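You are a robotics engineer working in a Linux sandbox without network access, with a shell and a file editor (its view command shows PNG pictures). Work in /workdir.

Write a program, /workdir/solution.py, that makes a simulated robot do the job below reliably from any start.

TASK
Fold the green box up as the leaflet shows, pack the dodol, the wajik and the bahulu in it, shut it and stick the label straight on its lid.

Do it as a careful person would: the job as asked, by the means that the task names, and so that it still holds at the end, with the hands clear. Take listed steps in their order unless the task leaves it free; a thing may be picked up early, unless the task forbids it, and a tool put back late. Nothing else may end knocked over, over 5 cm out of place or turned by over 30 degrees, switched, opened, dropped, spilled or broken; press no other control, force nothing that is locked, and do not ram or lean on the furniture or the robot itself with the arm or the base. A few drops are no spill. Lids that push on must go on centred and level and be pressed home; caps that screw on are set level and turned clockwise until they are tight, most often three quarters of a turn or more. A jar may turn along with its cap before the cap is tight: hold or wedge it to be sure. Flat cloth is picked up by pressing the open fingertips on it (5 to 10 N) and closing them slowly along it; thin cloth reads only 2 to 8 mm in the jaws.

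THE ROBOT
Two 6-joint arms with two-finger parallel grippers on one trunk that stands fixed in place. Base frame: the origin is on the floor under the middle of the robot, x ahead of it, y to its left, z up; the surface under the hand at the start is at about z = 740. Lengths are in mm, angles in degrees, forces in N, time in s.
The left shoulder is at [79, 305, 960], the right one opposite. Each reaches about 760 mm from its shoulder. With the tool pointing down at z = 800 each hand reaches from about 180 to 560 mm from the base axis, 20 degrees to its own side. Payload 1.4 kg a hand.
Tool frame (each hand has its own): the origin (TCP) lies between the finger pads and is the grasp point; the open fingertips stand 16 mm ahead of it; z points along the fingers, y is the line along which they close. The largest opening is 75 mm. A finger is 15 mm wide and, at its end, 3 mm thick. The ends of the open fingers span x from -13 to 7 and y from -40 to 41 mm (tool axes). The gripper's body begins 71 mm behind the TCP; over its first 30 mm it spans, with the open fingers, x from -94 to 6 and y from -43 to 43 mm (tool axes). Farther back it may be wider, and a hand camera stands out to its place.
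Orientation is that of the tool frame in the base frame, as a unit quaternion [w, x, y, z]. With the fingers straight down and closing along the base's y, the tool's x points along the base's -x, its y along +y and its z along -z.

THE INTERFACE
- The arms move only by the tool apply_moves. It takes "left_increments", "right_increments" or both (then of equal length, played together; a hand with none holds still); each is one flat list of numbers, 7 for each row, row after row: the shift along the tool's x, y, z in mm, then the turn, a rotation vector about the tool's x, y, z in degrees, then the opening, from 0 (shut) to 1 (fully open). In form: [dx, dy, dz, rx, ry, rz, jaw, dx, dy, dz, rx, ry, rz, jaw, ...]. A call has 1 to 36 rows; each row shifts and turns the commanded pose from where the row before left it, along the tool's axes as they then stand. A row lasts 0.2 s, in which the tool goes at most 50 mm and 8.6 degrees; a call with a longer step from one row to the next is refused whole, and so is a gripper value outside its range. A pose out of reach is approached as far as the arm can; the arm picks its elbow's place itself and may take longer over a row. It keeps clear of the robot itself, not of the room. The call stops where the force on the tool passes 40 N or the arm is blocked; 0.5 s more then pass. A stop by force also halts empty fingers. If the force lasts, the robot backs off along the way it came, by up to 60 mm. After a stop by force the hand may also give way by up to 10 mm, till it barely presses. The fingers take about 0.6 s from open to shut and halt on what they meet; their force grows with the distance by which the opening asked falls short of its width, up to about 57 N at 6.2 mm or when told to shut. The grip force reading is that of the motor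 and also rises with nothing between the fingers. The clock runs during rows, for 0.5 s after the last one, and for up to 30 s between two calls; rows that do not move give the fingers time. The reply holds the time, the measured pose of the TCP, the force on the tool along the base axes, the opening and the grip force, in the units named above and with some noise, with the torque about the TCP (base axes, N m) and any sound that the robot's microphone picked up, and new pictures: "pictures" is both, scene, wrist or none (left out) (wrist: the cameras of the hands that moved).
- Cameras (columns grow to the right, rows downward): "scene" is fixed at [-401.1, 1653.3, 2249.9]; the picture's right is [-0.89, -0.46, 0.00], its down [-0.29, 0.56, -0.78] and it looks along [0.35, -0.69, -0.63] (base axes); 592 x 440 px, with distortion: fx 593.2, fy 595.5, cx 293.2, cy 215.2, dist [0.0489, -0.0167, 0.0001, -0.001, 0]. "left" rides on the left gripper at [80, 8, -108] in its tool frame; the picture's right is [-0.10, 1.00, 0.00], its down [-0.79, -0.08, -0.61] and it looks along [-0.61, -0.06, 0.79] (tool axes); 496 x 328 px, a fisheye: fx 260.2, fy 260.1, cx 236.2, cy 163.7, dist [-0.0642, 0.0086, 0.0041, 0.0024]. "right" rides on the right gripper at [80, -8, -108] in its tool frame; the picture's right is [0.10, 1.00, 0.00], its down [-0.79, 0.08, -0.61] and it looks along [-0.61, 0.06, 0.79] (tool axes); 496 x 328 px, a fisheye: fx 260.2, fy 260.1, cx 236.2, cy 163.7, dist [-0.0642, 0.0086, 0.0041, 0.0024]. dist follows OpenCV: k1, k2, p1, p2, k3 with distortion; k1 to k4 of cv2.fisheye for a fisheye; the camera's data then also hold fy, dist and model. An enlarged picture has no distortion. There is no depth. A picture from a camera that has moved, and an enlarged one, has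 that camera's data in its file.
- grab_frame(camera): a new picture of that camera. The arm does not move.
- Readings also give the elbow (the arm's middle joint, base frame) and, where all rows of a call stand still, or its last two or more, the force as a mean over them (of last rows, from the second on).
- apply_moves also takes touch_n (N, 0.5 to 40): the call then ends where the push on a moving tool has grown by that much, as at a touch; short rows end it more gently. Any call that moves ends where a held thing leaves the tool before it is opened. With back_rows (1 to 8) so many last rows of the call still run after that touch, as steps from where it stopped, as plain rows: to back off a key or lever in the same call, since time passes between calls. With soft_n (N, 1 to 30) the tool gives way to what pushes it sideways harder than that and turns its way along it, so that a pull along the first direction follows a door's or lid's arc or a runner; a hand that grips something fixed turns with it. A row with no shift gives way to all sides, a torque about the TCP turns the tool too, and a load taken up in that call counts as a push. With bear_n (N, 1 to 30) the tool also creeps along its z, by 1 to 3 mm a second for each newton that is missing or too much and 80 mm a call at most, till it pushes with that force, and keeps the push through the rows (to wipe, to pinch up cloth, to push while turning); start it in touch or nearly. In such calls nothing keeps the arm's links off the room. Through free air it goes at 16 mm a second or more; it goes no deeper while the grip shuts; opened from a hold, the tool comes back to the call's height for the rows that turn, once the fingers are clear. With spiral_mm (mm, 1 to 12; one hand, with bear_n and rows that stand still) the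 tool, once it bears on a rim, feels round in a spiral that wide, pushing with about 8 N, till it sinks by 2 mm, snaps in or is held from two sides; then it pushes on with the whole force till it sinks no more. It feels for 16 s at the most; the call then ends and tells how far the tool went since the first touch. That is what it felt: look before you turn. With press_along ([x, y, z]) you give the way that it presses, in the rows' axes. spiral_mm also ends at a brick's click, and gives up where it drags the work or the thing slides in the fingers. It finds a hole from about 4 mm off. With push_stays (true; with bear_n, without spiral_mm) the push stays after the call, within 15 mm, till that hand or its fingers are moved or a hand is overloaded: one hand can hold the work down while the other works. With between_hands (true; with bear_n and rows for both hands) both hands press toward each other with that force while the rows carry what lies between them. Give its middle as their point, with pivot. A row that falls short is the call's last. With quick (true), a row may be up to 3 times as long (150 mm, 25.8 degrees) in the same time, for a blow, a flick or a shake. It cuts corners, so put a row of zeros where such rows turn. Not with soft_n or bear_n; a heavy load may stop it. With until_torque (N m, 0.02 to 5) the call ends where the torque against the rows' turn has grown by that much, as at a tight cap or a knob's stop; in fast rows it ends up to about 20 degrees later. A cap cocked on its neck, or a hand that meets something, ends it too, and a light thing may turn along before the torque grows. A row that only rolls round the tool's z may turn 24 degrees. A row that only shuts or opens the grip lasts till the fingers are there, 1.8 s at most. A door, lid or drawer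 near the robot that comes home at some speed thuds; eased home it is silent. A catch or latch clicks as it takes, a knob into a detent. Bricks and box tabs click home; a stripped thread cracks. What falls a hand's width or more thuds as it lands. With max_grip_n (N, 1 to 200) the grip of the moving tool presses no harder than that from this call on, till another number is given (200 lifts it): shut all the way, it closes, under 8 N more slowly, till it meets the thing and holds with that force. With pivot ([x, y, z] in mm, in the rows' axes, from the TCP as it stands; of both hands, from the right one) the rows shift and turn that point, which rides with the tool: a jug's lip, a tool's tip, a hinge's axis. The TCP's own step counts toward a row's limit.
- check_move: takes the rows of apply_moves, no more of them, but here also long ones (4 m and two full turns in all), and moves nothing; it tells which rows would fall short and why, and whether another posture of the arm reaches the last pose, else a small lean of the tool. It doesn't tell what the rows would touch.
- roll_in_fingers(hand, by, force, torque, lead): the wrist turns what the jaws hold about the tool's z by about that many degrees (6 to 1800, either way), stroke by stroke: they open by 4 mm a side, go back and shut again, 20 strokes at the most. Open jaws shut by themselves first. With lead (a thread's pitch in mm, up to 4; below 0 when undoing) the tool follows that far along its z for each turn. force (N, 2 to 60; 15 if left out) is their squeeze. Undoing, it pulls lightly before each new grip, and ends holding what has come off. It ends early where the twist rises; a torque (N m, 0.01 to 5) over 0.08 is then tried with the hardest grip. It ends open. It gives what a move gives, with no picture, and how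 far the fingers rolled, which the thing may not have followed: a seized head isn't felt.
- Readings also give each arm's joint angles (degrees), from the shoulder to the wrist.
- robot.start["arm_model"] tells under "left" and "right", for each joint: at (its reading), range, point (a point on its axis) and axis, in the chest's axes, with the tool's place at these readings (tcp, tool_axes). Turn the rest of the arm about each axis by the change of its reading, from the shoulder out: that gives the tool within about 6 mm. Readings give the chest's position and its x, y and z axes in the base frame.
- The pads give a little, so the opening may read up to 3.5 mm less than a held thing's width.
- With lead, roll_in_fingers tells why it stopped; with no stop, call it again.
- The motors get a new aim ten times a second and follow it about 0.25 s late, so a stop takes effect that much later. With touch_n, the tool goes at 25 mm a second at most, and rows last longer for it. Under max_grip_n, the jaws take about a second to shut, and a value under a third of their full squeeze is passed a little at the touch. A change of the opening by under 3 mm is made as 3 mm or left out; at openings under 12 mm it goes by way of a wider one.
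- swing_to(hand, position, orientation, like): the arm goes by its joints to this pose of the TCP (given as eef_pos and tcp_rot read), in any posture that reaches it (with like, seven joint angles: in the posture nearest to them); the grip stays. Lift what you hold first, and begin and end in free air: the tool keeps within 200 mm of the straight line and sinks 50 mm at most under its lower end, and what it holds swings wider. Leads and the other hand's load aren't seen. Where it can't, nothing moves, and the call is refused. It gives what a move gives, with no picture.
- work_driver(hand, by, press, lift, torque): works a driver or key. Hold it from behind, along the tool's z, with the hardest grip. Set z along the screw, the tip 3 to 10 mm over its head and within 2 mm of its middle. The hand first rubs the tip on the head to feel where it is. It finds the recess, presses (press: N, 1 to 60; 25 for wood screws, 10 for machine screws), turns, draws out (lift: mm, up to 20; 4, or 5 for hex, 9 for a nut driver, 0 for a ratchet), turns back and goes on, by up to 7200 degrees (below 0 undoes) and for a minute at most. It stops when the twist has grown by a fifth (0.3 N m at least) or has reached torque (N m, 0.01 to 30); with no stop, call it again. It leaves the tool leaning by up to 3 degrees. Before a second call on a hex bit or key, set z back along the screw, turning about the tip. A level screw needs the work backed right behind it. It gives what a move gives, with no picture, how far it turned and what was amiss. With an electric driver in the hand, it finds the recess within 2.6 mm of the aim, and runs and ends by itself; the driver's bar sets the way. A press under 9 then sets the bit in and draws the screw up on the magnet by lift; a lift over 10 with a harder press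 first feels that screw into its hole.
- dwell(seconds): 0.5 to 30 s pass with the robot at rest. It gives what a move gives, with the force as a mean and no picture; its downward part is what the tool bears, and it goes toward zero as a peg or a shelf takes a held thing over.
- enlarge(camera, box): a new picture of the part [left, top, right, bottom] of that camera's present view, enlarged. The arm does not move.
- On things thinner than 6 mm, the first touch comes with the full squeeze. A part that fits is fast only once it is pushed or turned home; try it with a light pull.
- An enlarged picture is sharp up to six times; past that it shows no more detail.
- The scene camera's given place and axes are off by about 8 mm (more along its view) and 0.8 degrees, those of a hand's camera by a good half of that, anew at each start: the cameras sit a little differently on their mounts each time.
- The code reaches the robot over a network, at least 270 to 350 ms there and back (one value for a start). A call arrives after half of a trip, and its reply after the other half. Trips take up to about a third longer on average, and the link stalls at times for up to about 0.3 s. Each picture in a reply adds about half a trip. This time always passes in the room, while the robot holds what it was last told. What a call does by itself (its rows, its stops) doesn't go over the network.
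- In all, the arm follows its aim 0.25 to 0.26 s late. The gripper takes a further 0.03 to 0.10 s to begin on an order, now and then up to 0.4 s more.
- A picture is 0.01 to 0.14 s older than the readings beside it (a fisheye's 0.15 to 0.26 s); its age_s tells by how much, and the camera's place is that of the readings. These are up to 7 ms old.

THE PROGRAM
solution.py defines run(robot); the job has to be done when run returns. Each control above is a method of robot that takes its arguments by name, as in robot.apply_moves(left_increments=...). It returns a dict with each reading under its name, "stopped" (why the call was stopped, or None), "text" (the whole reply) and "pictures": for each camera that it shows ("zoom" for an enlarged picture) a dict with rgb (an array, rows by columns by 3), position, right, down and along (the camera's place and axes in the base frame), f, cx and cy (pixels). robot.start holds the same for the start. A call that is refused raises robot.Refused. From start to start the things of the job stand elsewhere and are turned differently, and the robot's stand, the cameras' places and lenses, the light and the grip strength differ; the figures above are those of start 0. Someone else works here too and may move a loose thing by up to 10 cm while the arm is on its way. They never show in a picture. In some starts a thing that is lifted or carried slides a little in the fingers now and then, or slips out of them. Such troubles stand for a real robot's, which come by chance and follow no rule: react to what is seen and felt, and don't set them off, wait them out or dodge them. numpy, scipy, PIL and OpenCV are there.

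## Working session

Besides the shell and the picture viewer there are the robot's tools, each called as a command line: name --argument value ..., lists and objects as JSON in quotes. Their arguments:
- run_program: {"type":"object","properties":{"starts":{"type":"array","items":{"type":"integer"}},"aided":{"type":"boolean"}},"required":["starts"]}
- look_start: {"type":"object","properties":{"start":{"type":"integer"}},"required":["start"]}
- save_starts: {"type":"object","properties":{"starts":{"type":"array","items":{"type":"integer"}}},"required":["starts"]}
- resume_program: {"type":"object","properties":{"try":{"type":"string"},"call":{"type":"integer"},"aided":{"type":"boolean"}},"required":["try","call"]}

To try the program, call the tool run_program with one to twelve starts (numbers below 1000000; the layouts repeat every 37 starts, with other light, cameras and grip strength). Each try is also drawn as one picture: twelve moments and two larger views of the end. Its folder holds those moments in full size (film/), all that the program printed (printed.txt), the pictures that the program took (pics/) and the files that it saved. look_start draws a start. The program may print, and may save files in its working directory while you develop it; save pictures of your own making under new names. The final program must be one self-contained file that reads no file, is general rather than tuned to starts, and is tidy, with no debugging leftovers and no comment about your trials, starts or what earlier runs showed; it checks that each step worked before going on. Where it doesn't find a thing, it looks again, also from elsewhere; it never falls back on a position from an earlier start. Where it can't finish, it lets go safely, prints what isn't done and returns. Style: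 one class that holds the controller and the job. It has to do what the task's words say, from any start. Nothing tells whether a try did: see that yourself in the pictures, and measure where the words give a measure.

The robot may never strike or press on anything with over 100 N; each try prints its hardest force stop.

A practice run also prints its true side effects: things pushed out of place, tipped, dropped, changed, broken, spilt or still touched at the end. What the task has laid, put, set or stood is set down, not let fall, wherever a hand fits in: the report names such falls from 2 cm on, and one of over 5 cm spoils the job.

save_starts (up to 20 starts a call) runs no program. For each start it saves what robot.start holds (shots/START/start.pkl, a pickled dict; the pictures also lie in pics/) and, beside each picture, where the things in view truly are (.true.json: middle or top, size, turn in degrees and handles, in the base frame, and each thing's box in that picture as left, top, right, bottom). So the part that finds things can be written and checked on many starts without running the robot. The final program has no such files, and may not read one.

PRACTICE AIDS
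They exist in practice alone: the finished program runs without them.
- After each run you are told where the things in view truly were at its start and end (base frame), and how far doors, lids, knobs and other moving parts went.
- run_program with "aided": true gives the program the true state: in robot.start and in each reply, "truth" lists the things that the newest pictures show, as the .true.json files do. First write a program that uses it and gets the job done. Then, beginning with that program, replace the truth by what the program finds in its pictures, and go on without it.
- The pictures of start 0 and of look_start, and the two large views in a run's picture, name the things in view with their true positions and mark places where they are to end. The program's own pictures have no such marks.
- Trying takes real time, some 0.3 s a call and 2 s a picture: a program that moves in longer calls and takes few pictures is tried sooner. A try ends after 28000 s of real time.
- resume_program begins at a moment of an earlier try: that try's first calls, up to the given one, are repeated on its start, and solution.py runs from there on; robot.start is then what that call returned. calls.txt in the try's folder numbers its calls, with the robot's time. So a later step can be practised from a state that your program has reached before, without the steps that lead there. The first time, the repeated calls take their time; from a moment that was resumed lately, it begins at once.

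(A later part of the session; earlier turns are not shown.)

View /workdir/v/f.png

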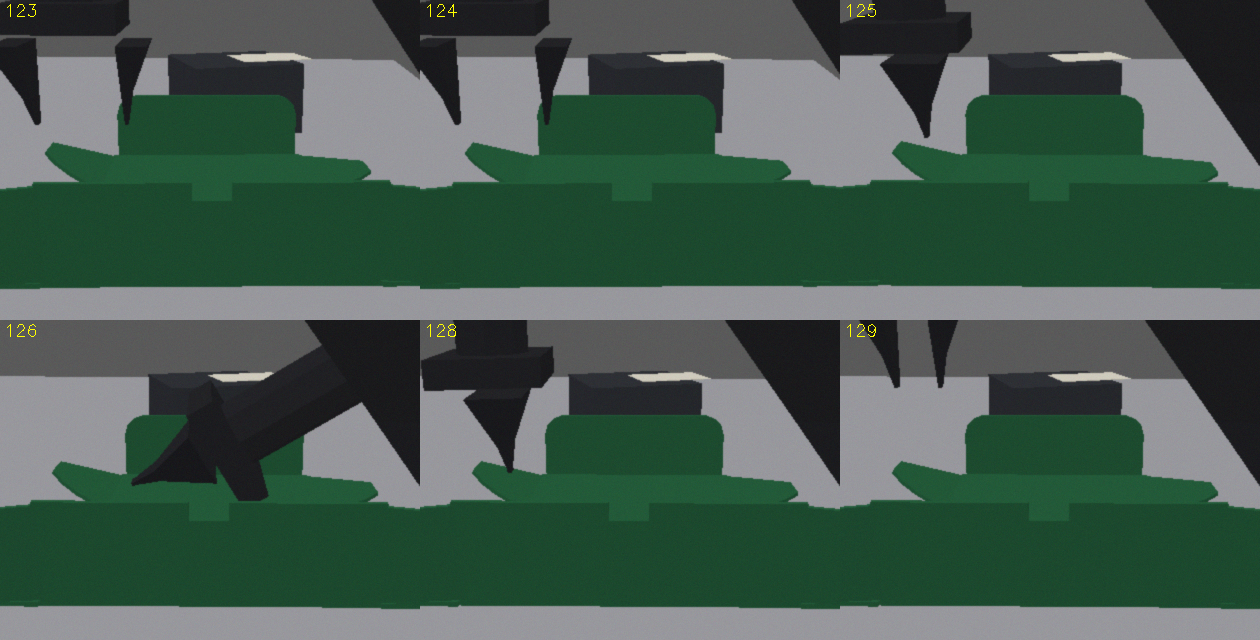

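```bash
cd /workdir && cat maps.py diag.py
```

```text
import glob, pickle, sys, time, os
os.environ['OPENBLAS_NUM_THREADS']='1'
exec(''.join(open(f).read() for f in sorted(glob.glob('/workdir/src/[0-8]*.py'))))
st=pickle.load(open('shots/9/start.pkl','rb')); P=Packer(SimpleNamespace(start=st))
def setA(**k):
    P.angles=dict.fromkeys(P.panels,0.)
    for n,v in k.items():
        n=n.replace('_',' ')
        for m in ([n] if n in P.angles else ['left '+n,'right '+n]): P.angles[m]=v
def show(title, steps, y=0):
    t=time.time(); print(title,'y',y, ' (rows x; columns yaw -180..165 by 15)')
    for x in (480,440,400,360,320,280,240,200):
        r=''
        for yaw in range(-180,180,15):
            j=next(filter(None,(P.arrange(s,planar(x,y,yaw),3) for s in steps)),None); r+=('|' if yaw%90==0 else '')+(j.hand[0] if j else '.')
        print('  ',x,r)
    print('   %.2fs each'%((time.time()-t)/192))
pre=dict(inner=33,top=20); pre2=dict(pre,wing=88,tuck=88); pre3=dict(pre2,front=86); pre4=dict(pre3,back=86,lid=-56); pre5=dict(pre4,front_ear=80,back_ear=80)
J={'li':(dict(),lambda:[P.lever_step('right inner',48)]),'lw':(dict(),lambda:[P.lever_step('right wing',48)]),'lt':(dict(),lambda:[P.lever_step('tuck',48)]),'lf':(dict(),lambda:[P.lever_step('front',48)]),
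 'lw38':(dict(),lambda:[P.lever_step('right wing',38)]),
 'fw':(dict(pre,right_wing=20),lambda:[P.fold_step('right wing',152,14,a) for a in (90,72)]),'ft':(dict(pre,tuck=20,wing=88),lambda:[P.fold_step('tuck',155,14,a) for a in (90,72)]),'ff':(dict(pre2,front=20),lambda:[P.fold_step('front',148,14,a) for a in (90,72)]),
 'back':(pre3,lambda:[P.back_step(h+' wing',148,22,-100) for h in HANDS]),'fe':(pre4,lambda:[P.push_step('right front ear',143,10)]),'be':(pre4,lambda:[P.push_step('right back ear',143,10)]),
 'raise':(pre5,lambda:[P.raise_step('right',s) for s in (120,100)]),'raise2':(dict(pre5,left_outer=90,left_top=90,left_inner=90),lambda:[P.raise_step('right',s) for s in (120,100)]),'roll2':(dict(pre5,right_outer=50,left_outer=90,left_top=90,left_inner=90),lambda:[P.roll_step('right',d) for d in (48,36)]),'roll':(dict(pre5,right_outer=50),lambda:[P.roll_step('right',d) for d in (48,36)])}
if __name__=='__main__':
  for k in sys.argv[1].split(','):
    setA(**J[k][0]); steps=J[k][1](); print([ (int((s.gaps['left']>0).sum()),len(s.gaps['left'])) for s in steps])
    for y in eval(sys.argv[2]) if len(sys.argv)>2 else (0,): show(k,steps,y)
import sys; from maps import *
np.set_printoptions(precision=1, suppress=True, linewidth=200)
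def gaps(s, h='right', top=4):
    for v in np.argsort(-s.gaps[h])[:top]:
        worst=sorted((float(P.gap(P.hand_balls(h,s.goals[v,k],s.jaws[k]),{n:sl},s.touch)),k,n) for k,S in enumerate(s.slabs) for n,sl in S.items())
        seen={}; [seen.setdefault(n,(round(g),k)) for g,k,n in worst]
        print('   v',v,'along',s.goals[v,1,:3,2]*10,'x',s.goals[v,1,:3,0]*10,list(seen.items())[:3])
def stages(s, place):
    for h in HANDS:
        idx=np.flatnonzero(s.gaps[h]>0); q,sp=P.motor_angles(h,place@s.goals[idx]); ok=sp.min(1)>3
        V=P.variants(s,h,place,3,24); H=P.variants(P.holders(s),OTHER[h],place,3,400) if s.held else []
        best=max((P.apart(j.body[:,None],np.array([k.body[1] for k in H])).min(0).max() for j in V[:12]),default=None) if H else None
        print('  ',h,'gap ok',len(idx),'reach',ok.sum(),'best spare %.0f'%sp.min(1).max(initial=-99),'room',len(V),'holders',len(P.holders(s).goals) if s.held else 0,len(H),'apart',best)
if __name__=='__main__':
  for k in sys.argv[1].split(','):
    setA(**J[k][0]); s=J[k][1]()[0]; print(k,len(s.slabs)); gaps(s)
    for pl in eval(sys.argv[2]): print('  place',pl); stages(s,planar(*pl))
```

```bash
cd /workdir && python3 - <<'E'
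p='src/01_const.py'; s=open(p).read()
s=s.replace('''FLAPS = {"front": (63.2, (-72, -45, 45, 72)), "tuck": (58.2, (-48, 0, 48)),''','''# The long walls are also taken by their ears.
FLAPS = {"front": (62.5, (-114, -72, -45, 45, 72, 114)), "back": (61.5, (-113, 113)), "tuck": (58.2, (-48, 0, 48)),''')
open(p,'w').write(s)
p='src/30_plan.py'; s=open(p).read()
s=s.replace('''        self.touched = True

    def play(''','''        self.touched, job.slip = True, np.eye(4)

    def play(''')
s=s.replace('''goal=job.place @ way["goal"][job.index], force''','''goal=job.place @ way["goal"][job.index] @ job.slip, force''')
s=s.replace('''        grip = job.step.phases["pinch"][-1]["goal"][job.index]
''','''        grip = job.step.phases["pinch"][-1]["goal"][job.index] @ job.slip
''')
open(p,'w').write(s)
p='src/40_fold.py'; s=open(p).read()
s=s.replace('''    def lever_step(self''','''    def ears(self, name):
        return [child for child, panel in self.panels.items() if panel.parent == name and "ear" in child]

    def kin(self, name):
        """The panels that fingers may touch when they take a flap."""
        return [name, self.panels[name].parent, *self.ears(name)]

    def lever_step(self''')
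s=s.replace('(name, panel.parent),','self.kin(name),').replace('(name, self.panels[name].parent),','self.kin(name),')
s=s.replace('''        step.after = {name: max(rest, self.rest_after(rest + top, step.seconds))}
''','''        step.after, step.disturbs = {name: max(rest, self.rest_after(rest + top, step.seconds))}, self.ears(name)
''')
s=s.replace('-1.5, force=-2.5 * Z, rows=2)','-1.5, force=-PINCH_PRESS * Z, rows=2)').replace('ways.append(at_edge(angle, 0, rows=3, force=-2 * Z))','ways.append(at_edge(angle, 0, rows=3))')
s=s.replace('''            raise Snag("the flap is not in the fingers")
''','''            raise Snag("the flap is not in the fingers")
        planned = self.arms[job.hand].goal
        off = self.where(job.hand)[:3, 3] - planned[:3, 3]
        job.place, job.slip = shift(off * (1, 1, 0)) @ job.place, shift(planned[2, :3] * off[2])
''')
s=s.replace('* -moment / 6\n','* -moment / PINCH_PRESS\n').replace('force=-6 * Z, at=hinge','force=-PINCH_PRESS * Z, at=hinge')
s=s.replace('[f"{h} front ear" for h in HANDS if name == "front"]','self.ears(name)')
a=s.index('    def back_step('); b=s.index('    def swing_back(')
s=s[:a]+'''    def lid_step(self):
        """Shut fingers push the upright lid back by its tuck and press it to the table, so that it stays leaning."""
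        turns, tilts = uprights()
        k, spot = choices(np.flatnonzero((turns[:, 1, 0] > -0.3) & (turns[:, 1, 2] > -0.1)), (0, 35, -35))
        start, end, after = np.array([(self.angles["back"], self.angles["lid"]), (46, -72), (self.angles["back"], -38)])

        def at(angles, force, clear=0, up=0):
            angles = dict(zip(("back", "lid"), angles))
            frame = self.folded(angles)["lid"]
            along = turns[k, :, 2] @ frame[:3, :3]
            lean = np.degrees(np.arctan2(-along[:, 1], -along[:, 2]))
            depth = np.interp(lean, (25, 70), (66, 32))
            tip = np.c_[spot, np.minimum(221 - 9 * cos(lean) - depth * sin(lean), 205),
                        np.where(lean > 25, np.maximum(58 + 9 * sin(lean) - depth * cos(lean), 3), 3)]
            return to(shift(0, -clear, up) @ pose(turns[k], carry(frame, tip)), jaw=0, angles=angles, force=-frame[:3, 2] * force)

        over = [at(start + (end - start) * t, 1 + 4 * t * t) for t in np.linspace(0, 1, 10)]
        step = self.step(
            "lean lid", self.push, abs(tilts[k] - 14) / 5 + abs(spot) / 12, ("lid", "tuck"), True, above=[at(start, 0, 16, 45)],
            first=[at(start, 0, 16)] + over[:6], second=over[6:8], third=over[8:],
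            leave=[at(after + (end - after) * t, 5 * t) for t in (0.66, 0.33, 0)] + [at(after, 0, 14, 8), at(after, 0, 20, 75)])
        step.seconds, step.after, step.disturbs = 20, {"lid": after[1]}, ["back", "tuck"]
        return step

'''+s[b:]
s=s.replace('swing_back','stand_up')
a=s.index('    def folding_steps('); b=s.index('        if not steps:\n            steps = [(0, self.push_step')
s=s[:a]+'''    def flap_steps(self, name, enough, peak, seconds):
        """The steps, each with its rank, that bring a flap nearer to standing."""
        angle = self.flap_angle(name)
        if angle > enough:
            return []
        if angle < 13:
            return [(rank, self.lever_step, name, top) for rank, top in ((2, 48), (4, 38), (12, 28))]
        steps = [(0, self.fold_step, name, peak, seconds, tilt) for tilt in (90, 72)]
        if angle < 38:
            steps += [(rank, self.fold_step, name, top, 0, tilt) for rank, top in ((3, 110), (3.5, 92)) for tilt in (90, 72)]
        elif name != "back":
            steps.append((1, self.push_step, name, peak, seconds))
        return steps

    def folding_steps(self):
        """The steps that can come next, each with its rank. There are none once the tray stands."""
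        a, steps = self.angles, []
        if a["back"] < 13:
            flaps = [(h + " inner", 35, 115, 0) for h in HANDS] + [(h + " wing", 82, 152, 14) for h in HANDS]
            steps = sum((self.flap_steps(*flap) for flap in (*flaps, ("tuck", 84, 155, 14), ("front", 13, 0, 0))), [])
        if all(a[h + " outer"] < 20 for h in HANDS):
            steps = (steps or self.flap_steps("back", 79, 150, 24) or [(0, self.lid_step)] * int(a["lid"] > -27)
                     or self.flap_steps("front", 79, 150, 24))
'''+s[b:]
open(p,'w').write(s)
p='src/01_const.py'; s=open(p).read()
s=s.replace('HOLD, LEVER_PRESS = 17.0, 19.0','HOLD, LEVER_PRESS, PINCH_PRESS = 17.0, 19.0, 7.5')
open(p,'w').write(s)
p='maps.py'; s=open(p).read()
s=s.replace("pre3=dict(pre2,front=86); pre4=dict(pre3,back=86,lid=-56)","pre3=dict(pre2,front=20); pre4=dict(pre3,back=86,lid=-36,front=86)")
s=s.replace("'back':(pre3,lambda:[P.back_step(h+' wing',148,22,-100) for h in HANDS]),","'lb':(pre3,lambda:[P.lever_step('back',t) for t in (48,38)]),'fb':(dict(pre3,back=20),lambda:[P.fold_step('back',150,14,a) for a in (90,72)]),'lid':(dict(pre3,back=86),lambda:[P.lid_step()]),'ff2':(dict(pre4,front=20),lambda:[P.fold_step('front',150,14,a) for a in (90,72)]),'ff3':(dict(pre4,front=20),lambda:[P.fold_step('front',t,14,a) for t in (110,92) for a in (90,72)]),'pf':(dict(pre4,front=50),lambda:[P.push_step('front',150,14)]),")
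open(p,'w').write(s)
E
(python3 maps.py lb,fb,lid > /tmp/m1.txt 2>&1 &); python3 maps.py ff2,ff3,pf > /tmp/m2.txt 2>&1; sleep 5; paste /tmp/m1.txt /tmp/m2.txt | cut -c1-150
```

```text
[(2, 12), (4, 12)]	[(0, 84), (0, 84)]
lb y 0  (rows x; columns yaw -180..165 by 15)	ff2 y 0  (rows x; columns yaw -180..165 by 15)
   480 |......|......|......|......	   480 |......|......|......|......
   440 |.l....|r....r|......|......	   440 |......|......|......|......
   400 |.....l|rr....|......|......	   400 |......|......|......|......
   360 |....ll|rrr...|.....l|.r....	   360 |......|......|......|......
   320 |...lll|.rrr..|...ll.|..rr..	   320 |......|......|......|......
   280 |rlllll|.rrlrr|lllrr.|..llrr	   280 |......|......|......|......
   240 |llrrrr|.llllr|rrr...|....ll	   240 |......|......|......|......
   200 |rrrrrr|.lllll|lr....|.....l	   200 |......|......|......|......
   0.01s each	   0.00s each
[(2, 28), (2, 28)]	[(26, 84), (32, 84), (65, 84), (72, 84)]
fb y 0  (rows x; columns yaw -180..165 by 15)	ff3 y 0  (rows x; columns yaw -180..165 by 15)
   480 |.rr...|l...ll|...rr.|..ll..	   480 |rrrrrr|llllll|llrrrr|lllllr
   440 |......|......|....r.|..l...	   440 |rrrrrl|lrllll|llrrrr|rllllr
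   400 |.....l|.r....|.....r|.l....	   400 |rrrrll|lrrlll|lllrrl|rlllrr
   360 |....l.|..r...|......|......	   360 |rrrrll|lrrlll|llllll|llllrr
   320 |....l.|..r...|......|......	   320 |rrllll|.rrrrl|llllll|lllrrr
   280 |......|......|......|......	   280 |lllll.|..rrrr|rlllll|lllrrr
   240 |......|......|......|......	   240 |llll..|...rrr|lllllr|llrlll
   200 |......|......|......|......	   200 |lrl...|....rl|lllrrr|llllll
   0.01s each	   0.04s each
[(58, 165)]	[(353, 1200)]
lid y 0  (rows x; columns yaw -180..165 by 15)	pf y 0  (rows x; columns yaw -180..165 by 15)
   480 |...r.r|.l.l..|...rrr|.lll..	   480 |llllrl|lrrrrr|rrrrrr|.lllll
   440 |.r...r|lll..l|...rrl|.rll..	   440 |llllrl|rllrrr|rrrrrr|rlll.l
   400 |..rrrl|llll..|.l.rrl|.rll..	   400 |..lllr|rrlrr.|.rrrrr|lllll.
   360 |..rrrr|llllll|.l..l.|..r...	   360 |..lrll|lllr..|rrrrrr|llllll
   320 |rrrrrr|llllll|......|....r.	   320 |...l..|.....r|rrrrrr|rlllll
   280 |.rrrrr|rlllll|......|......	   280 |l.....|.....r|rrrrrr|rlllll
   240 |.rrrrr|.lllll|......|......	   240 |l.....|......|rrrrrr|.llll.
   200 |.rrrr.|..llll|......|......	   200 |......|......|rr.r..|....l.
   0.14s each	   0.14s each
```

```bash
cd /workdir && python3 diag.py lb,fb,ff2 "[]" | cut -c1-200
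```

```text
lb 14
   v 2 along [-1.4 -0.5 -9.9] x [ 9.9 -0.1 -1.4] [('left inner', (10, 10)), ('left wing', (12, 11)), ('lid', (22, 11))]
   v 11 along [ 1.4 -0.5 -9.9] x [-9.9 -0.1 -1.4] [('right inner', (10, 10)), ('right wing', (12, 11)), ('lid', (22, 11))]
   v 9 along [  0.   -0.5 -10. ] x [-10.   0.   0.] [('right inner', (-1, 10)), ('right wing', (14, 4)), ('lid', (16, 5))]
   v 0 along [  0.   -0.5 -10. ] x [10.  0.  0.] [('left inner', (-1, 10)), ('left wing', (14, 4)), ('lid', (16, 5))]
fb 22
   v 13 along [ 6.7 -0.  -7.4] x [-7.4 -0.  -6.7] [('left wing', (2, 5)), ('left inner', (2, 14)), ('lid', (5, 8))]
   v 20 along [-6.7 -0.  -7.4] x [ 7.4 -0.  -6.7] [('right wing', (2, 5)), ('right inner', (2, 14)), ('lid', (5, 8))]
   v 23 along [ 2.6 -0.  -9.7] x [-9.7 -0.  -2.6] [('lid', (-17, 11)), ('tuck', (-15, 12)), ('right wing', (-9, 6))]
   v 2 along [-2.6 -0.  -9.7] x [ 9.7 -0.  -2.6] [('lid', (-17, 13)), ('tuck', (-14, 7)), ('left wing', (-9, 6))]
ff2 22
   v 77 along [  0.   0. -10.] x [10.  0.  0.] [('left back ear', (-12, 14)), ('lid', (-11, 13)), ('left wing', (-10, 12))]
   v 79 along [-2.6  0.  -9.7] x [ 9.7  0.  -2.6] [('left back ear', (-12, 14)), ('lid', (-12, 14)), ('left wing', (-11, 13))]
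   v 13 along [-6.7  0.  -7.4] x [ 7.4  0.  -6.7] [('right back ear', (-14, 14)), ('right inner', (2, 14)), ('right wing', (3, 13))]
   v 76 along [ 6.7  0.  -7.4] x [-7.4  0.  -6.7] [('left back ear', (-14, 14)), ('left inner', (2, 14)), ('left wing', (3, 13))]
```

```bash
cd /workdir && python3 - <<'E'
p='src/40_fold.py'; s=open(p).read()
a=s.index('        if a["back"] < 13:'); b=s.index('        for side in HANDS if not steps')
s=s[:a]+'''
        def inners(enough):
            return [step for h in HANDS if a[h + " outer"] < 20 for step in self.flap_steps(h + " inner", enough, 115, 0)]

        if a["back"] < 13:
            steps = inners(13) + self.flap_steps("front", 13) + self.flap_steps("tuck", 84, 155, 14)
            steps += [step for h in HANDS for step in self.flap_steps(h + " wing", 82, 152, 14)]
            steps += [(11, *step[1:]) for step in inners(35) + self.flap_steps("front", 35, 92, 0) if steps and step[1] == self.fold_step]
        if all(a[h + " outer"] < 20 for h in HANDS):
            steps = (steps or self.flap_steps("back", 79, 150, 24) or [(0, self.lid_step)] * int(a["lid"] > -27)
                     or self.flap_steps("front", 79, 150, 24))
        steps = steps or inners(35) or [(0, self.push_step, name, 143, 10) for name in a
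                                        if "ear" in name and a[name] < 73 and a[name.split()[0] + " outer"] < 20]
'''+s[b:]
s=s.replace('def flap_steps(self, name, enough, peak, seconds):','def flap_steps(self, name, enough, peak=0, seconds=0):')
s=s.replace('''            steps += [(11, *step[1:]) for step in inners(35) + self.flap_steps("front", 35, 92, 0) if steps and step[1] == self.fold_step]''','''            steps += [(11, *step[1:]) for step in inners(35) if steps and step[1] == self.fold_step]''')
s=s.replace('self.pinch_ways(name, spots, (0, 20, -20), angle)','self.pinch_ways(name, spots, (0, 17, -17, 32, -32), angle)')
open(p,'w').write(s)
p='maps.py'; s=open(p).read()
s=s.replace("pre=dict(inner=33,top=20)","pre=dict(inner=20)").replace("pre5=dict(pre4,front_ear=80,back_ear=80)","pre4b=dict(pre4,inner=33,top=20); pre5=dict(pre4b,front_ear=80,back_ear=80)").replace("'fe':(pre4,","'fi':(pre4,lambda:[P.fold_step('right inner',t,0,a) for t in (115,92) for a in (90,72)]),'fe':(pre4b,").replace("'be':(pre4,","'be':(pre4b,")
open(p,'w').write(s)
E
(python3 maps.py lb,fb,fi,raise > /tmp/m1.txt 2>&1 &); python3 maps.py fe,be,roll,roll2 > /tmp/m2.txt 2>&1; sleep 5; paste /tmp/m1.txt /tmp/m2.txt | cut -c1-150
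```

```text
[(6, 12), (6, 12)]	[(87, 400)]
lb y 0  (rows x; columns yaw -180..165 by 15)	fe y 0  (rows x; columns yaw -180..165 by 15)
   480 |.l....|.....r|......|......	   480 |...rrr|rrrrrr|rr....|llll..
   440 |.l....|r....r|......|r.....	   440 |..rrrr|rrrrrr|rr....|llllll
   400 |.....l|rr....|.....l|.r....	   400 |l.rrrr|rrrrrr|rr..ll|llllll
   360 |....ll|rrr...|.....l|.r....	   360 |ll...r|rrrr..|r...ll|llllll
   320 |...lll|rrrr..|...ll.|..rr..	   320 |......|rr.rr.|....ll|llllll
   280 |rlllll|.rrrrr|lllrr.|..llrr	   280 |......|......|.....l|llll..
   240 |lllrrr|.lllrr|rrr...|....ll	   240 |......|......|.....l|lll...
   200 |lrrrrr|.lllll|rr....|.....l	   200 |......|......|......|ll....
   0.01s each	   0.13s each
[(2, 28), (2, 28)]	[(11, 400)]
fb y 0  (rows x; columns yaw -180..165 by 15)	be y 0  (rows x; columns yaw -180..165 by 15)
   480 |.rr...|l...ll|...rr.|..ll..	   480 |...rrr|rrr...|......|.lll..
   440 |......|......|....r.|..l...	   440 |..rrrr|rrrr..|......|l..l..
   400 |.....l|.r....|.....r|.l....	   400 |..r..r|rrrrr.|.....l|l..l..
   360 |....l.|..r...|......|......	   360 |.....r|rrrr..|....ll|l.....
   320 |....l.|..r...|......|......	   320 |......|rr....|....ll|l.....
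   280 |......|......|......|......	   280 |......|......|.....l|......
   240 |......|......|......|......	   240 |......|......|.....l|......
   200 |......|......|......|......	   200 |......|......|......|......
   0.01s each	   0.03s each
[(2, 14), (3, 14), (6, 14), (12, 14)]	[(2, 100), (2, 100)]
fi y 0  (rows x; columns yaw -180..165 by 15)	roll y 0  (rows x; columns yaw -180..165 by 15)
   480 |llllll|rrrr..|...lll|llllll	   480 |..rrrr|rrr...|......|....l.
   440 |llllll|rrrrr.|...lll|llllll	   440 |....rr|rrrr..|......|....ll
   400 |....rl|rrrrrr|..llll|llll..	   400 |.....r|rrrr..|......|...ll.
   360 |....rr|rrrrrr|r.llll|lll...	   360 |......|rrrr..|......|...l..
   320 |.....r|rrrrrr|rlllll|ll....	   320 |......|..rr..|......|......
   280 |.....r|rrrrrr|rrllll|ll....	   280 |......|......|......|......
   240 |......|rrrrrr|rrrlll|l.....	   240 |......|......|......|......
   200 |......|rrrrrr|rrrrll|l.....	   200 |......|......|......|......
   0.02s each	   0.02s each
[(12, 30), (13, 30)]	[(2, 100), (2, 100)]
raise y 0  (rows x; columns yaw -180..165 by 15)	roll2 y 0  (rows x; columns yaw -180..165 by 15)
   480 |.rrrrr|rrrr..|...lll|l.lll.	   480 |..rrrr|rrr...|......|......
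   440 |rrrrrr|rrrrr.|..llll|llllll	   440 |...rrr|rrrr..|......|......
   400 |..r.rr|rrrrrr|..llll|llllll	   400 |.....r|rrrr..|......|...ll.
   360 |......|rrrr..|.lllll|lllll.	   360 |......|rrrrr.|......|...l..
   320 |......|rrrr..|...lll|lll...	   320 |......|..rr..|......|......
   280 |......|.rr...|...lll|lll...	   280 |......|......|......|......
   240 |......|......|....ll|ll....	   240 |......|......|......|......
   200 |......|......|.....l|l.....	   200 |......|......|......|......
   0.07s each	   0.03s each
```

```bash
cd /workdir && cat > t4.py <<'E'
from diag import *
for k,top in (('fb',14),('roll',9)):
    setA(**J[k][0]); s=J[k][1]()[0]; print(k); gaps(s,top=top)
for lid in (-36,-45,-56):
    o=[]
    for k in ('be','roll','raise','pf','fi'):
        setA(**dict(J[k][0],lid=lid)); o.append((k,[int((s.gaps['left']>0).sum()) for s in J[k][1]()]))
    print(lid,o)
E
python3 t4.py | cut -c1-160
```

```text
fb
   v 13 along [ 6.7 -0.  -7.4] x [-7.4 -0.  -6.7] [('left wing', (2, 5)), ('lid', (5, 8)), ('tuck', (9, 8))]
   v 20 along [-6.7 -0.  -7.4] x [ 7.4 -0.  -6.7] [('right wing', (2, 5)), ('lid', (5, 8)), ('tuck', (9, 8))]
   v 1 along [ 2.6 -0.  -9.7] x [9.7 0.  2.6] [('tuck', (-13, 6)), ('left inner', (-6, 14)), ('left wing', (4, 6))]
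   v 22 along [-2.6 -0.  -9.7] x [-9.7  0.   2.6] [('tuck', (-14, 7)), ('right inner', (-6, 14)), ('lid', (4, 12))]
   v 23 along [ 2.6 -0.  -9.7] x [-9.7 -0.  -2.6] [('lid', (-17, 11)), ('tuck', (-15, 12)), ('right wing', (-9, 6))]
   v 2 along [-2.6 -0.  -9.7] x [ 9.7 -0.  -2.6] [('lid', (-17, 13)), ('tuck', (-14, 7)), ('left wing', (-9, 6))]
   v 26 along [-6.7 -0.  -7.4] x [-7.4  0.   6.7] [('right inner', (-19, 14)), ('right wing', (13, 0)), ('lid', (18, 2))]
   v 5 along [ 6.7 -0.  -7.4] x [7.4 0.  6.7] [('left inner', (-19, 14)), ('left wing', (13, 0)), ('lid', (18, 2))]
   v 3 along [ 5.  -0.  -8.7] x [8.7 0.  5. ] [('left inner', (-19, 14)), ('tuck', (2, 6)), ('left wing', (4, 6))]
   v 24 along [-5.  -0.  -8.7] x [-8.7  0.   5. ] [('right inner', (-19, 14)), ('tuck', (2, 7)), ('right wing', (6, 7))]
   v 18 along [-5.  -0.  -8.7] x [ 8.7 -0.  -5. ] [('right wing', (-21, 8)), ('tuck', (-18, 7)), ('lid', (-16, 8))]
   v 11 along [ 5.  -0.  -8.7] x [-8.7 -0.  -5. ] [('left wing', (-21, 8)), ('tuck', (-18, 7)), ('lid', (-16, 8))]
   v 21 along [  0.  -0. -10.] x [-10.   0.   0.] [('tuck', (-23, 8)), ('lid', (-14, 12)), ('right wing', (-6, 7))]
   v 0 along [  0.  -0. -10.] x [10.  0.  0.] [('tuck', (-23, 7)), ('lid', (-14, 12)), ('left wing', (-6, 6))]
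roll
   v 68 along [-3.9  4.1 -8.3] x [-1.7 -9.1 -3.7] [('right wing', (0, 13)), ('front', (8, 12)), ('right top', (23, 12))]
   v 69 along [-2.4  4.1 -8.8] x [-1.1 -9.1 -3.9] [('right wing', (0, 13)), ('front', (8, 12)), ('right top', (23, 12))]
   v 96 along [-3.9  4.1 -8.3] x [1.7 9.1 3.7] [('front', (-5, 12)), ('right wing', (-3, 12)), ('right top', (-1, 11))]
   v 97 along [-2.4  4.1 -8.8] x [1.1 9.1 3.9] [('front', (-5, 12)), ('right wing', (-3, 12)), ('right top', (-1, 11))]
   v 29 along [-2.4  4.1 -8.8] x [-1.1 -9.1 -3.9] [('right wing', (-9, 13)), ('front', (20, 12)), ('right top', (23, 12))]
   v 28 along [-3.9  4.1 -8.3] x [-1.7 -9.1 -3.7] [('right wing', (-9, 13)), ('front', (20, 12)), ('right top', (23, 12))]
   v 33 along [-2.5  2.1 -9.4] x [0.5 9.8 2. ] [('front', (-9, 12)), ('right wing', (-7, 12)), ('tuck', (8, 9))]
   v 32 along [-4.1  2.1 -8.9] x [0.9 9.8 1.9] [('front', (-9, 12)), ('right wing', (-7, 12)), ('tuck', (8, 9))]
   v 72 along [-4.1  2.1 -8.9] x [0.9 9.8 1.9] [('front', (-9, 12)), ('right wing', (2, 12)), ('tuck', (20, 9))]
-36 [('be', [11]), ('roll', [2, 2]), ('raise', [12, 13]), ('pf', [353]), ('fi', [2, 3, 6, 12])]
-45 [('be', [19]), ('roll', [2, 4]), ('raise', [12, 14]), ('pf', [387]), ('fi', [2, 3, 6, 12])]
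-56 [('be', [32]), ('roll', [4, 11]), ('raise', [16, 17]), ('pf', [415]), ('fi', [2, 3, 6, 12])]
```

```bash
cd /workdir && python3 - <<'E'
p='src/01_const.py'; s=open(p).read()
s=s.replace('''# The long walls are also taken by their ears.
FLAPS = {"front": (62.5, (-114, -72, -45, 45, 72, 114)), "back": (61.5, (-113, 113)), "tuck"''','''FLAPS = {"front": (63.2, (-72, -45, 45, 72)), "tuck"''')
open(p,'w').write(s)
p='src/40_fold.py'; s=open(p).read()
a=s.index('    def moment('); b=s.index('    def flap_angle')
s=s[:a]+'''    @staticmethod
    def set_by(rest, angle, seconds=0):
        """Where a crease rests after it has been held at an angle."""
        slack = YIELD * np.exp(-seconds / CREEP)
        return min(rest, SET_SHARE * (angle + slack)) if angle < -slack else max(rest, SET_SHARE * (angle - slack))

    def moment(self, name, angle, rest=None):
        """The moment (N mm) that holds a crease at an angle."""
        return CREASE * self.panels[name].length * (angle - self.set_by(self.angles[name] if rest is None else rest, angle))

'''+s[b:]
s=s.replace('max(rest, self.rest_after(rest + top, step.seconds))','self.set_by(rest, rest + top, step.seconds)')
s=s.replace('max(self.flap_angle(name), self.rest_after(peak, seconds) - 9 * ("inner" in name))','self.set_by(self.flap_angle(name), peak - 15 * ("inner" in name), seconds)')
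s=s.replace('max(self.flap_angle(name), self.rest_after(angle, 8))','self.set_by(self.flap_angle(name), angle, 8)')
s=s.replace('after = max(rest, self.rest_after(peak, seconds))','after = self.set_by(rest, peak, seconds)')
s=s.replace('''            ways = [at_edge(rest, 36, 18, depth + 22), at_edge(rest, 36, 18)]
''','''            slant = depth * np.tan(np.radians(min(rest - angle, 55)))
            ways = [at_edge(rest, 36 + abs(slant), 18 + max(slant, 0), up) for up in (depth + 22, 0)]
''')
a=s.index('    def linked('); b=s.index('    def stand_up(')
s=s[:a]+'''    def linked(self, name, grip, angles, rests, press=0.0):
        """A waypoint for a hand that holds a panel and bends the parallel creases that lead to it."""
        frames, axis = self.folded(angles), self.panels[name].axis
        rests.update({k: self.set_by(rest, angles[k]) for k, rest in rests.items()})
        hinges = np.array([carry(frames[k], self.panels[k].hinge) for k in rests])
        moments = np.array([self.moment(k, angles[k], rest) for k, rest in rests.items()])
        levers, goal = np.cross(axis, hinges[-1] - hinges), frames[name] @ grip
        force = np.linalg.solve(levers.T @ levers + 150 * np.eye(3), levers.T @ (moments - moments[-1]) - 150 * press * Z)
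        point = hinges[-1] + np.cross(force, axis) * moments[-1] / max(force @ force, 4) + axis * (goal[:, :3, 3] @ axis)[:, None]
        return to(goal, jaw=0, angles=angles, force=force, at=carry(inv(goal), point[:, None])[:, 0])

    def back_step(self, pitch, follow):
        """A hand takes the tuck, and by it swings the back wall over and bends the lid away from the tray."""
        rests = {name: self.angles[name] for name in ("back", "lid", "tuck")}
        here = np.array([rests["back"], rests["lid"]])

        def angles(back, lid):
            return {"back": back, "lid": lid, "tuck": 90 + pitch - (1 - follow) * (back + lid)}

        def through(*stops, seconds=0):
            nonlocal here
            stops = np.array([here, *stops])
            here = stops[-1]
            ways = [self.linked("tuck", grip, angles(*stop), rests) for a, b in zip(stops, stops[1:])
                    for stop in np.linspace(a, b, 2 + int(norm(b - a) / 24))[1:]]
            rests.update({name: self.set_by(rest, angles(*here)[name], seconds) for name, rest in rests.items()})
            return ways

        ways, grip, costs = self.pinch_ways("tuck", (0, 30, -30), (0, 14, -14), angles(*here)["tuck"], 32)
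        lift = through((66, 13), seconds=5) if here[0] < 25 else []
        buckle = through((14, 0), (16, -18), (34, -48)) if here[1] > -20 else []
        phases = dict(lift=lift, buckle=buckle, first=through((max(here[0], 50), -65), (95, -70)), second=through((130, -76)),
                      third=through((150, -80), seconds=22), lean=through((110, -75), (82, -104), seconds=12))
        after = dict(rests)
        step = self.step("back wall", self.swing_back, costs, ("tuck",), True, above=ways[:1], pinch=ways[1:], **phases,
                         leave=through((after["back"] - 6, after["lid"] - 8)) + self.letting_go("tuck", grip, angles(*here)))
        step.after, step.disturbs = {"back": after["back"], "lid": after["lid"]}, ["tuck", *self.ears("back")]
        return step

    def swing_back(self, job):
        self.begin(job)
        self.pinch(job)
        if job.step.phases["lift"]:
            self.play(job, "lift")
            self.wait(5)
        if job.step.phases["buckle"]:
            self.play(job, "buckle")
        scale = self.bend(job, "first", "second", "third", seconds=22)
        self.play(job, "lean", scale)
        self.wait(12)
        self.play(job, "leave", scale)
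        self.end(job)

'''+s[b:]
s=s.replace('''        over = [self.linked(name, grip, at(92 * t, 90 + (slope - 90) * t), outer, name) for t in np.linspace(0, 1, 8)[1:]]
        rest = self.rest_after(92, 4)
''','''        rests = {k: self.angles[k] for k in (outer, name)}
        over = [self.linked(name, grip, at(92 * t, 90 + (slope - 90) * t), rests, 7) for t in np.linspace(0, 1, 8)[1:]]
        rest = self.set_by(0, 92, 4)
''')
s=s.replace('''        elif name != "back":
            steps.append''','''        else:
            steps.append''')
s=s.replace('''            steps = (steps or self.flap_steps("back", 79, 150, 24) or [(0, self.lid_step)] * int(a["lid"] > -27)
                     or self.flap_steps("front", 79, 150, 24))
''','''            if not steps and (a["back"] < 79 or a["lid"] > -42):
                steps = [(0, self.back_step, pitch, follow) for pitch, follow in ((0, 0.35), (-10, 0.3), (12, 0.4))]
            steps = steps or self.flap_steps("front", 79, 150, 24)
''')
s=s.replace('steps = inners(13) + self','steps = inners(35) + self').replace('''            steps += [(11, *step[1:]) for step in inners(35) if steps and step[1] == self.fold_step]
''','')
s=s.replace('steps = steps or inners(35) or [','steps = steps or [')
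open(p,'w').write(s)
p='src/30_plan.py'; s=open(p).read()
s=s.replace('for y in (-25, 25)]','for y in (-28, -10, 25)]')
open(p,'w').write(s)
p='maps.py'; s=open(p).read()
s=s.replace("pre=dict(inner=20)","pre=dict(inner=33,top=20)").replace("lid=-36","lid=-56").replace("'lb':","'back':(pre3,lambda:[P.back_step(*a) for a in ((0, 0.35), (-10, 0.3), (12, 0.4))]),'lb':")
open(p,'w').write(s)
E
cat > t4.py <<'E'
from diag import *
setA(**J['back'][0]); s=J['back'][1]()[0]; print(s.after)
for k,ws in s.phases.items():
    for w in ws: print(k,{a:round(b) for a,b in w['angles'].items()},w['force'],w['goal'][0,:3,3])
E
python3 t4.py | awk 'NR%2==1' | cut -c1-130; python3 maps.py back,ff3
```

```text
{'back': np.float64(87.53274318986885), 'lid': np.float64(-57.95694490449782)}
pinch {'tuck': 88} [0. 0. 0.] [  0.  223.3  27.7]
lift {'back': 22, 'lid': 4, 'tuck': 73} [ 0.  -0.4  1.3] [  0.  202.2  97.4]
lift {'back': 66, 'lid': 13, 'tuck': 39} [ 0.  -3.9 -0.3] [  0.   87.6 185. ]
buckle {'back': 31, 'lid': 4, 'tuck': 67} [ 0.  -1.5  0.2] [  0.  187.3 120.9]
buckle {'back': 16, 'lid': -18, 'tuck': 91} [ 0.  -1.3 -1.1] [  0.  219.6  41.4]
buckle {'back': 34, 'lid': -48, 'tuck': 99} [ 0.  -5.9 -0.9] [  0.  210.1  37.6]
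first {'back': 72, 'lid': -68, 'tuck': 87} [ 0.  -9.1 -2.8] [  0.  176.5  97. ]
second {'back': 112, 'lid': -73, 'tuck': 64} [ 0.  -7.7 -7.4] [  0.  104.4 151.8]
third {'back': 150, 'lid': -80, 'tuck': 44} [  0.   -4.5 -11.4] [  0.   24.4 155.2]
lean {'back': 110, 'lid': -75, 'tuck': 67} [ 0.  -4.5 -3.8] [  0.  112.6 146.4]
lean {'back': 82, 'lid': -104, 'tuck': 104} [ 0.  -5.  -2.6] [  0.  163.4  50.8]
leave {'back': 82, 'lid': -66, 'tuck': 80} [ 0.  -0.1 -0.1] [  0.  161.7 118.1]
leave {'back': 82, 'lid': -66, 'tuck': 80} [0. 0. 0.] [  0.  161.7 118.1]
[(18, 18), (18, 18), (16, 18)]
back y 0  (rows x; columns yaw -180..165 by 15)
   480 |......|......|......|......
   440 |......|......|......|......
   400 |......|......|......|......
   360 |......|......|......|......
   320 |......|l.....|......|......
   280 |......|r.....|......|......
   240 |.....r|.l....|......|......
   200 |......|......|......|......
   0.15s each
[(24, 56), (26, 56), (45, 56), (48, 56)]
ff3 y 0  (rows x; columns yaw -180..165 by 15)
   480 |lrrrrr|llllll|rrrrrr|llllll
   440 |lrrrrr|rlllll|rrrrrr|rlllll
   400 |lrrrrr|rlllll|lrrrrr|rlllll
   360 |rrrrrr|rlllll|llllll|llllll
   320 |rrrrrr|.lllll|llllll|lllllr
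   280 |rllll.|..rrrl|llllll|lllrrr
   240 |llll..|...rrr|lllllr|llrrrr
   200 |ll....|.....r|rrllll|lrrrll
   0.05s each
```

```bash
cd /workdir && wc -l src/*.py ex/*.py
```

```text
   146 src/00_head.py
    94 src/01_const.py
   221 src/10_arm.py
   140 src/15_room.py
   419 src/20_vision.py
   254 src/30_plan.py
   376 src/40_fold.py
     4 src/99_run.py
    57 ex/dev.py
   130 ex/x1.py
    38 ex/x2.py
  1879 total
```

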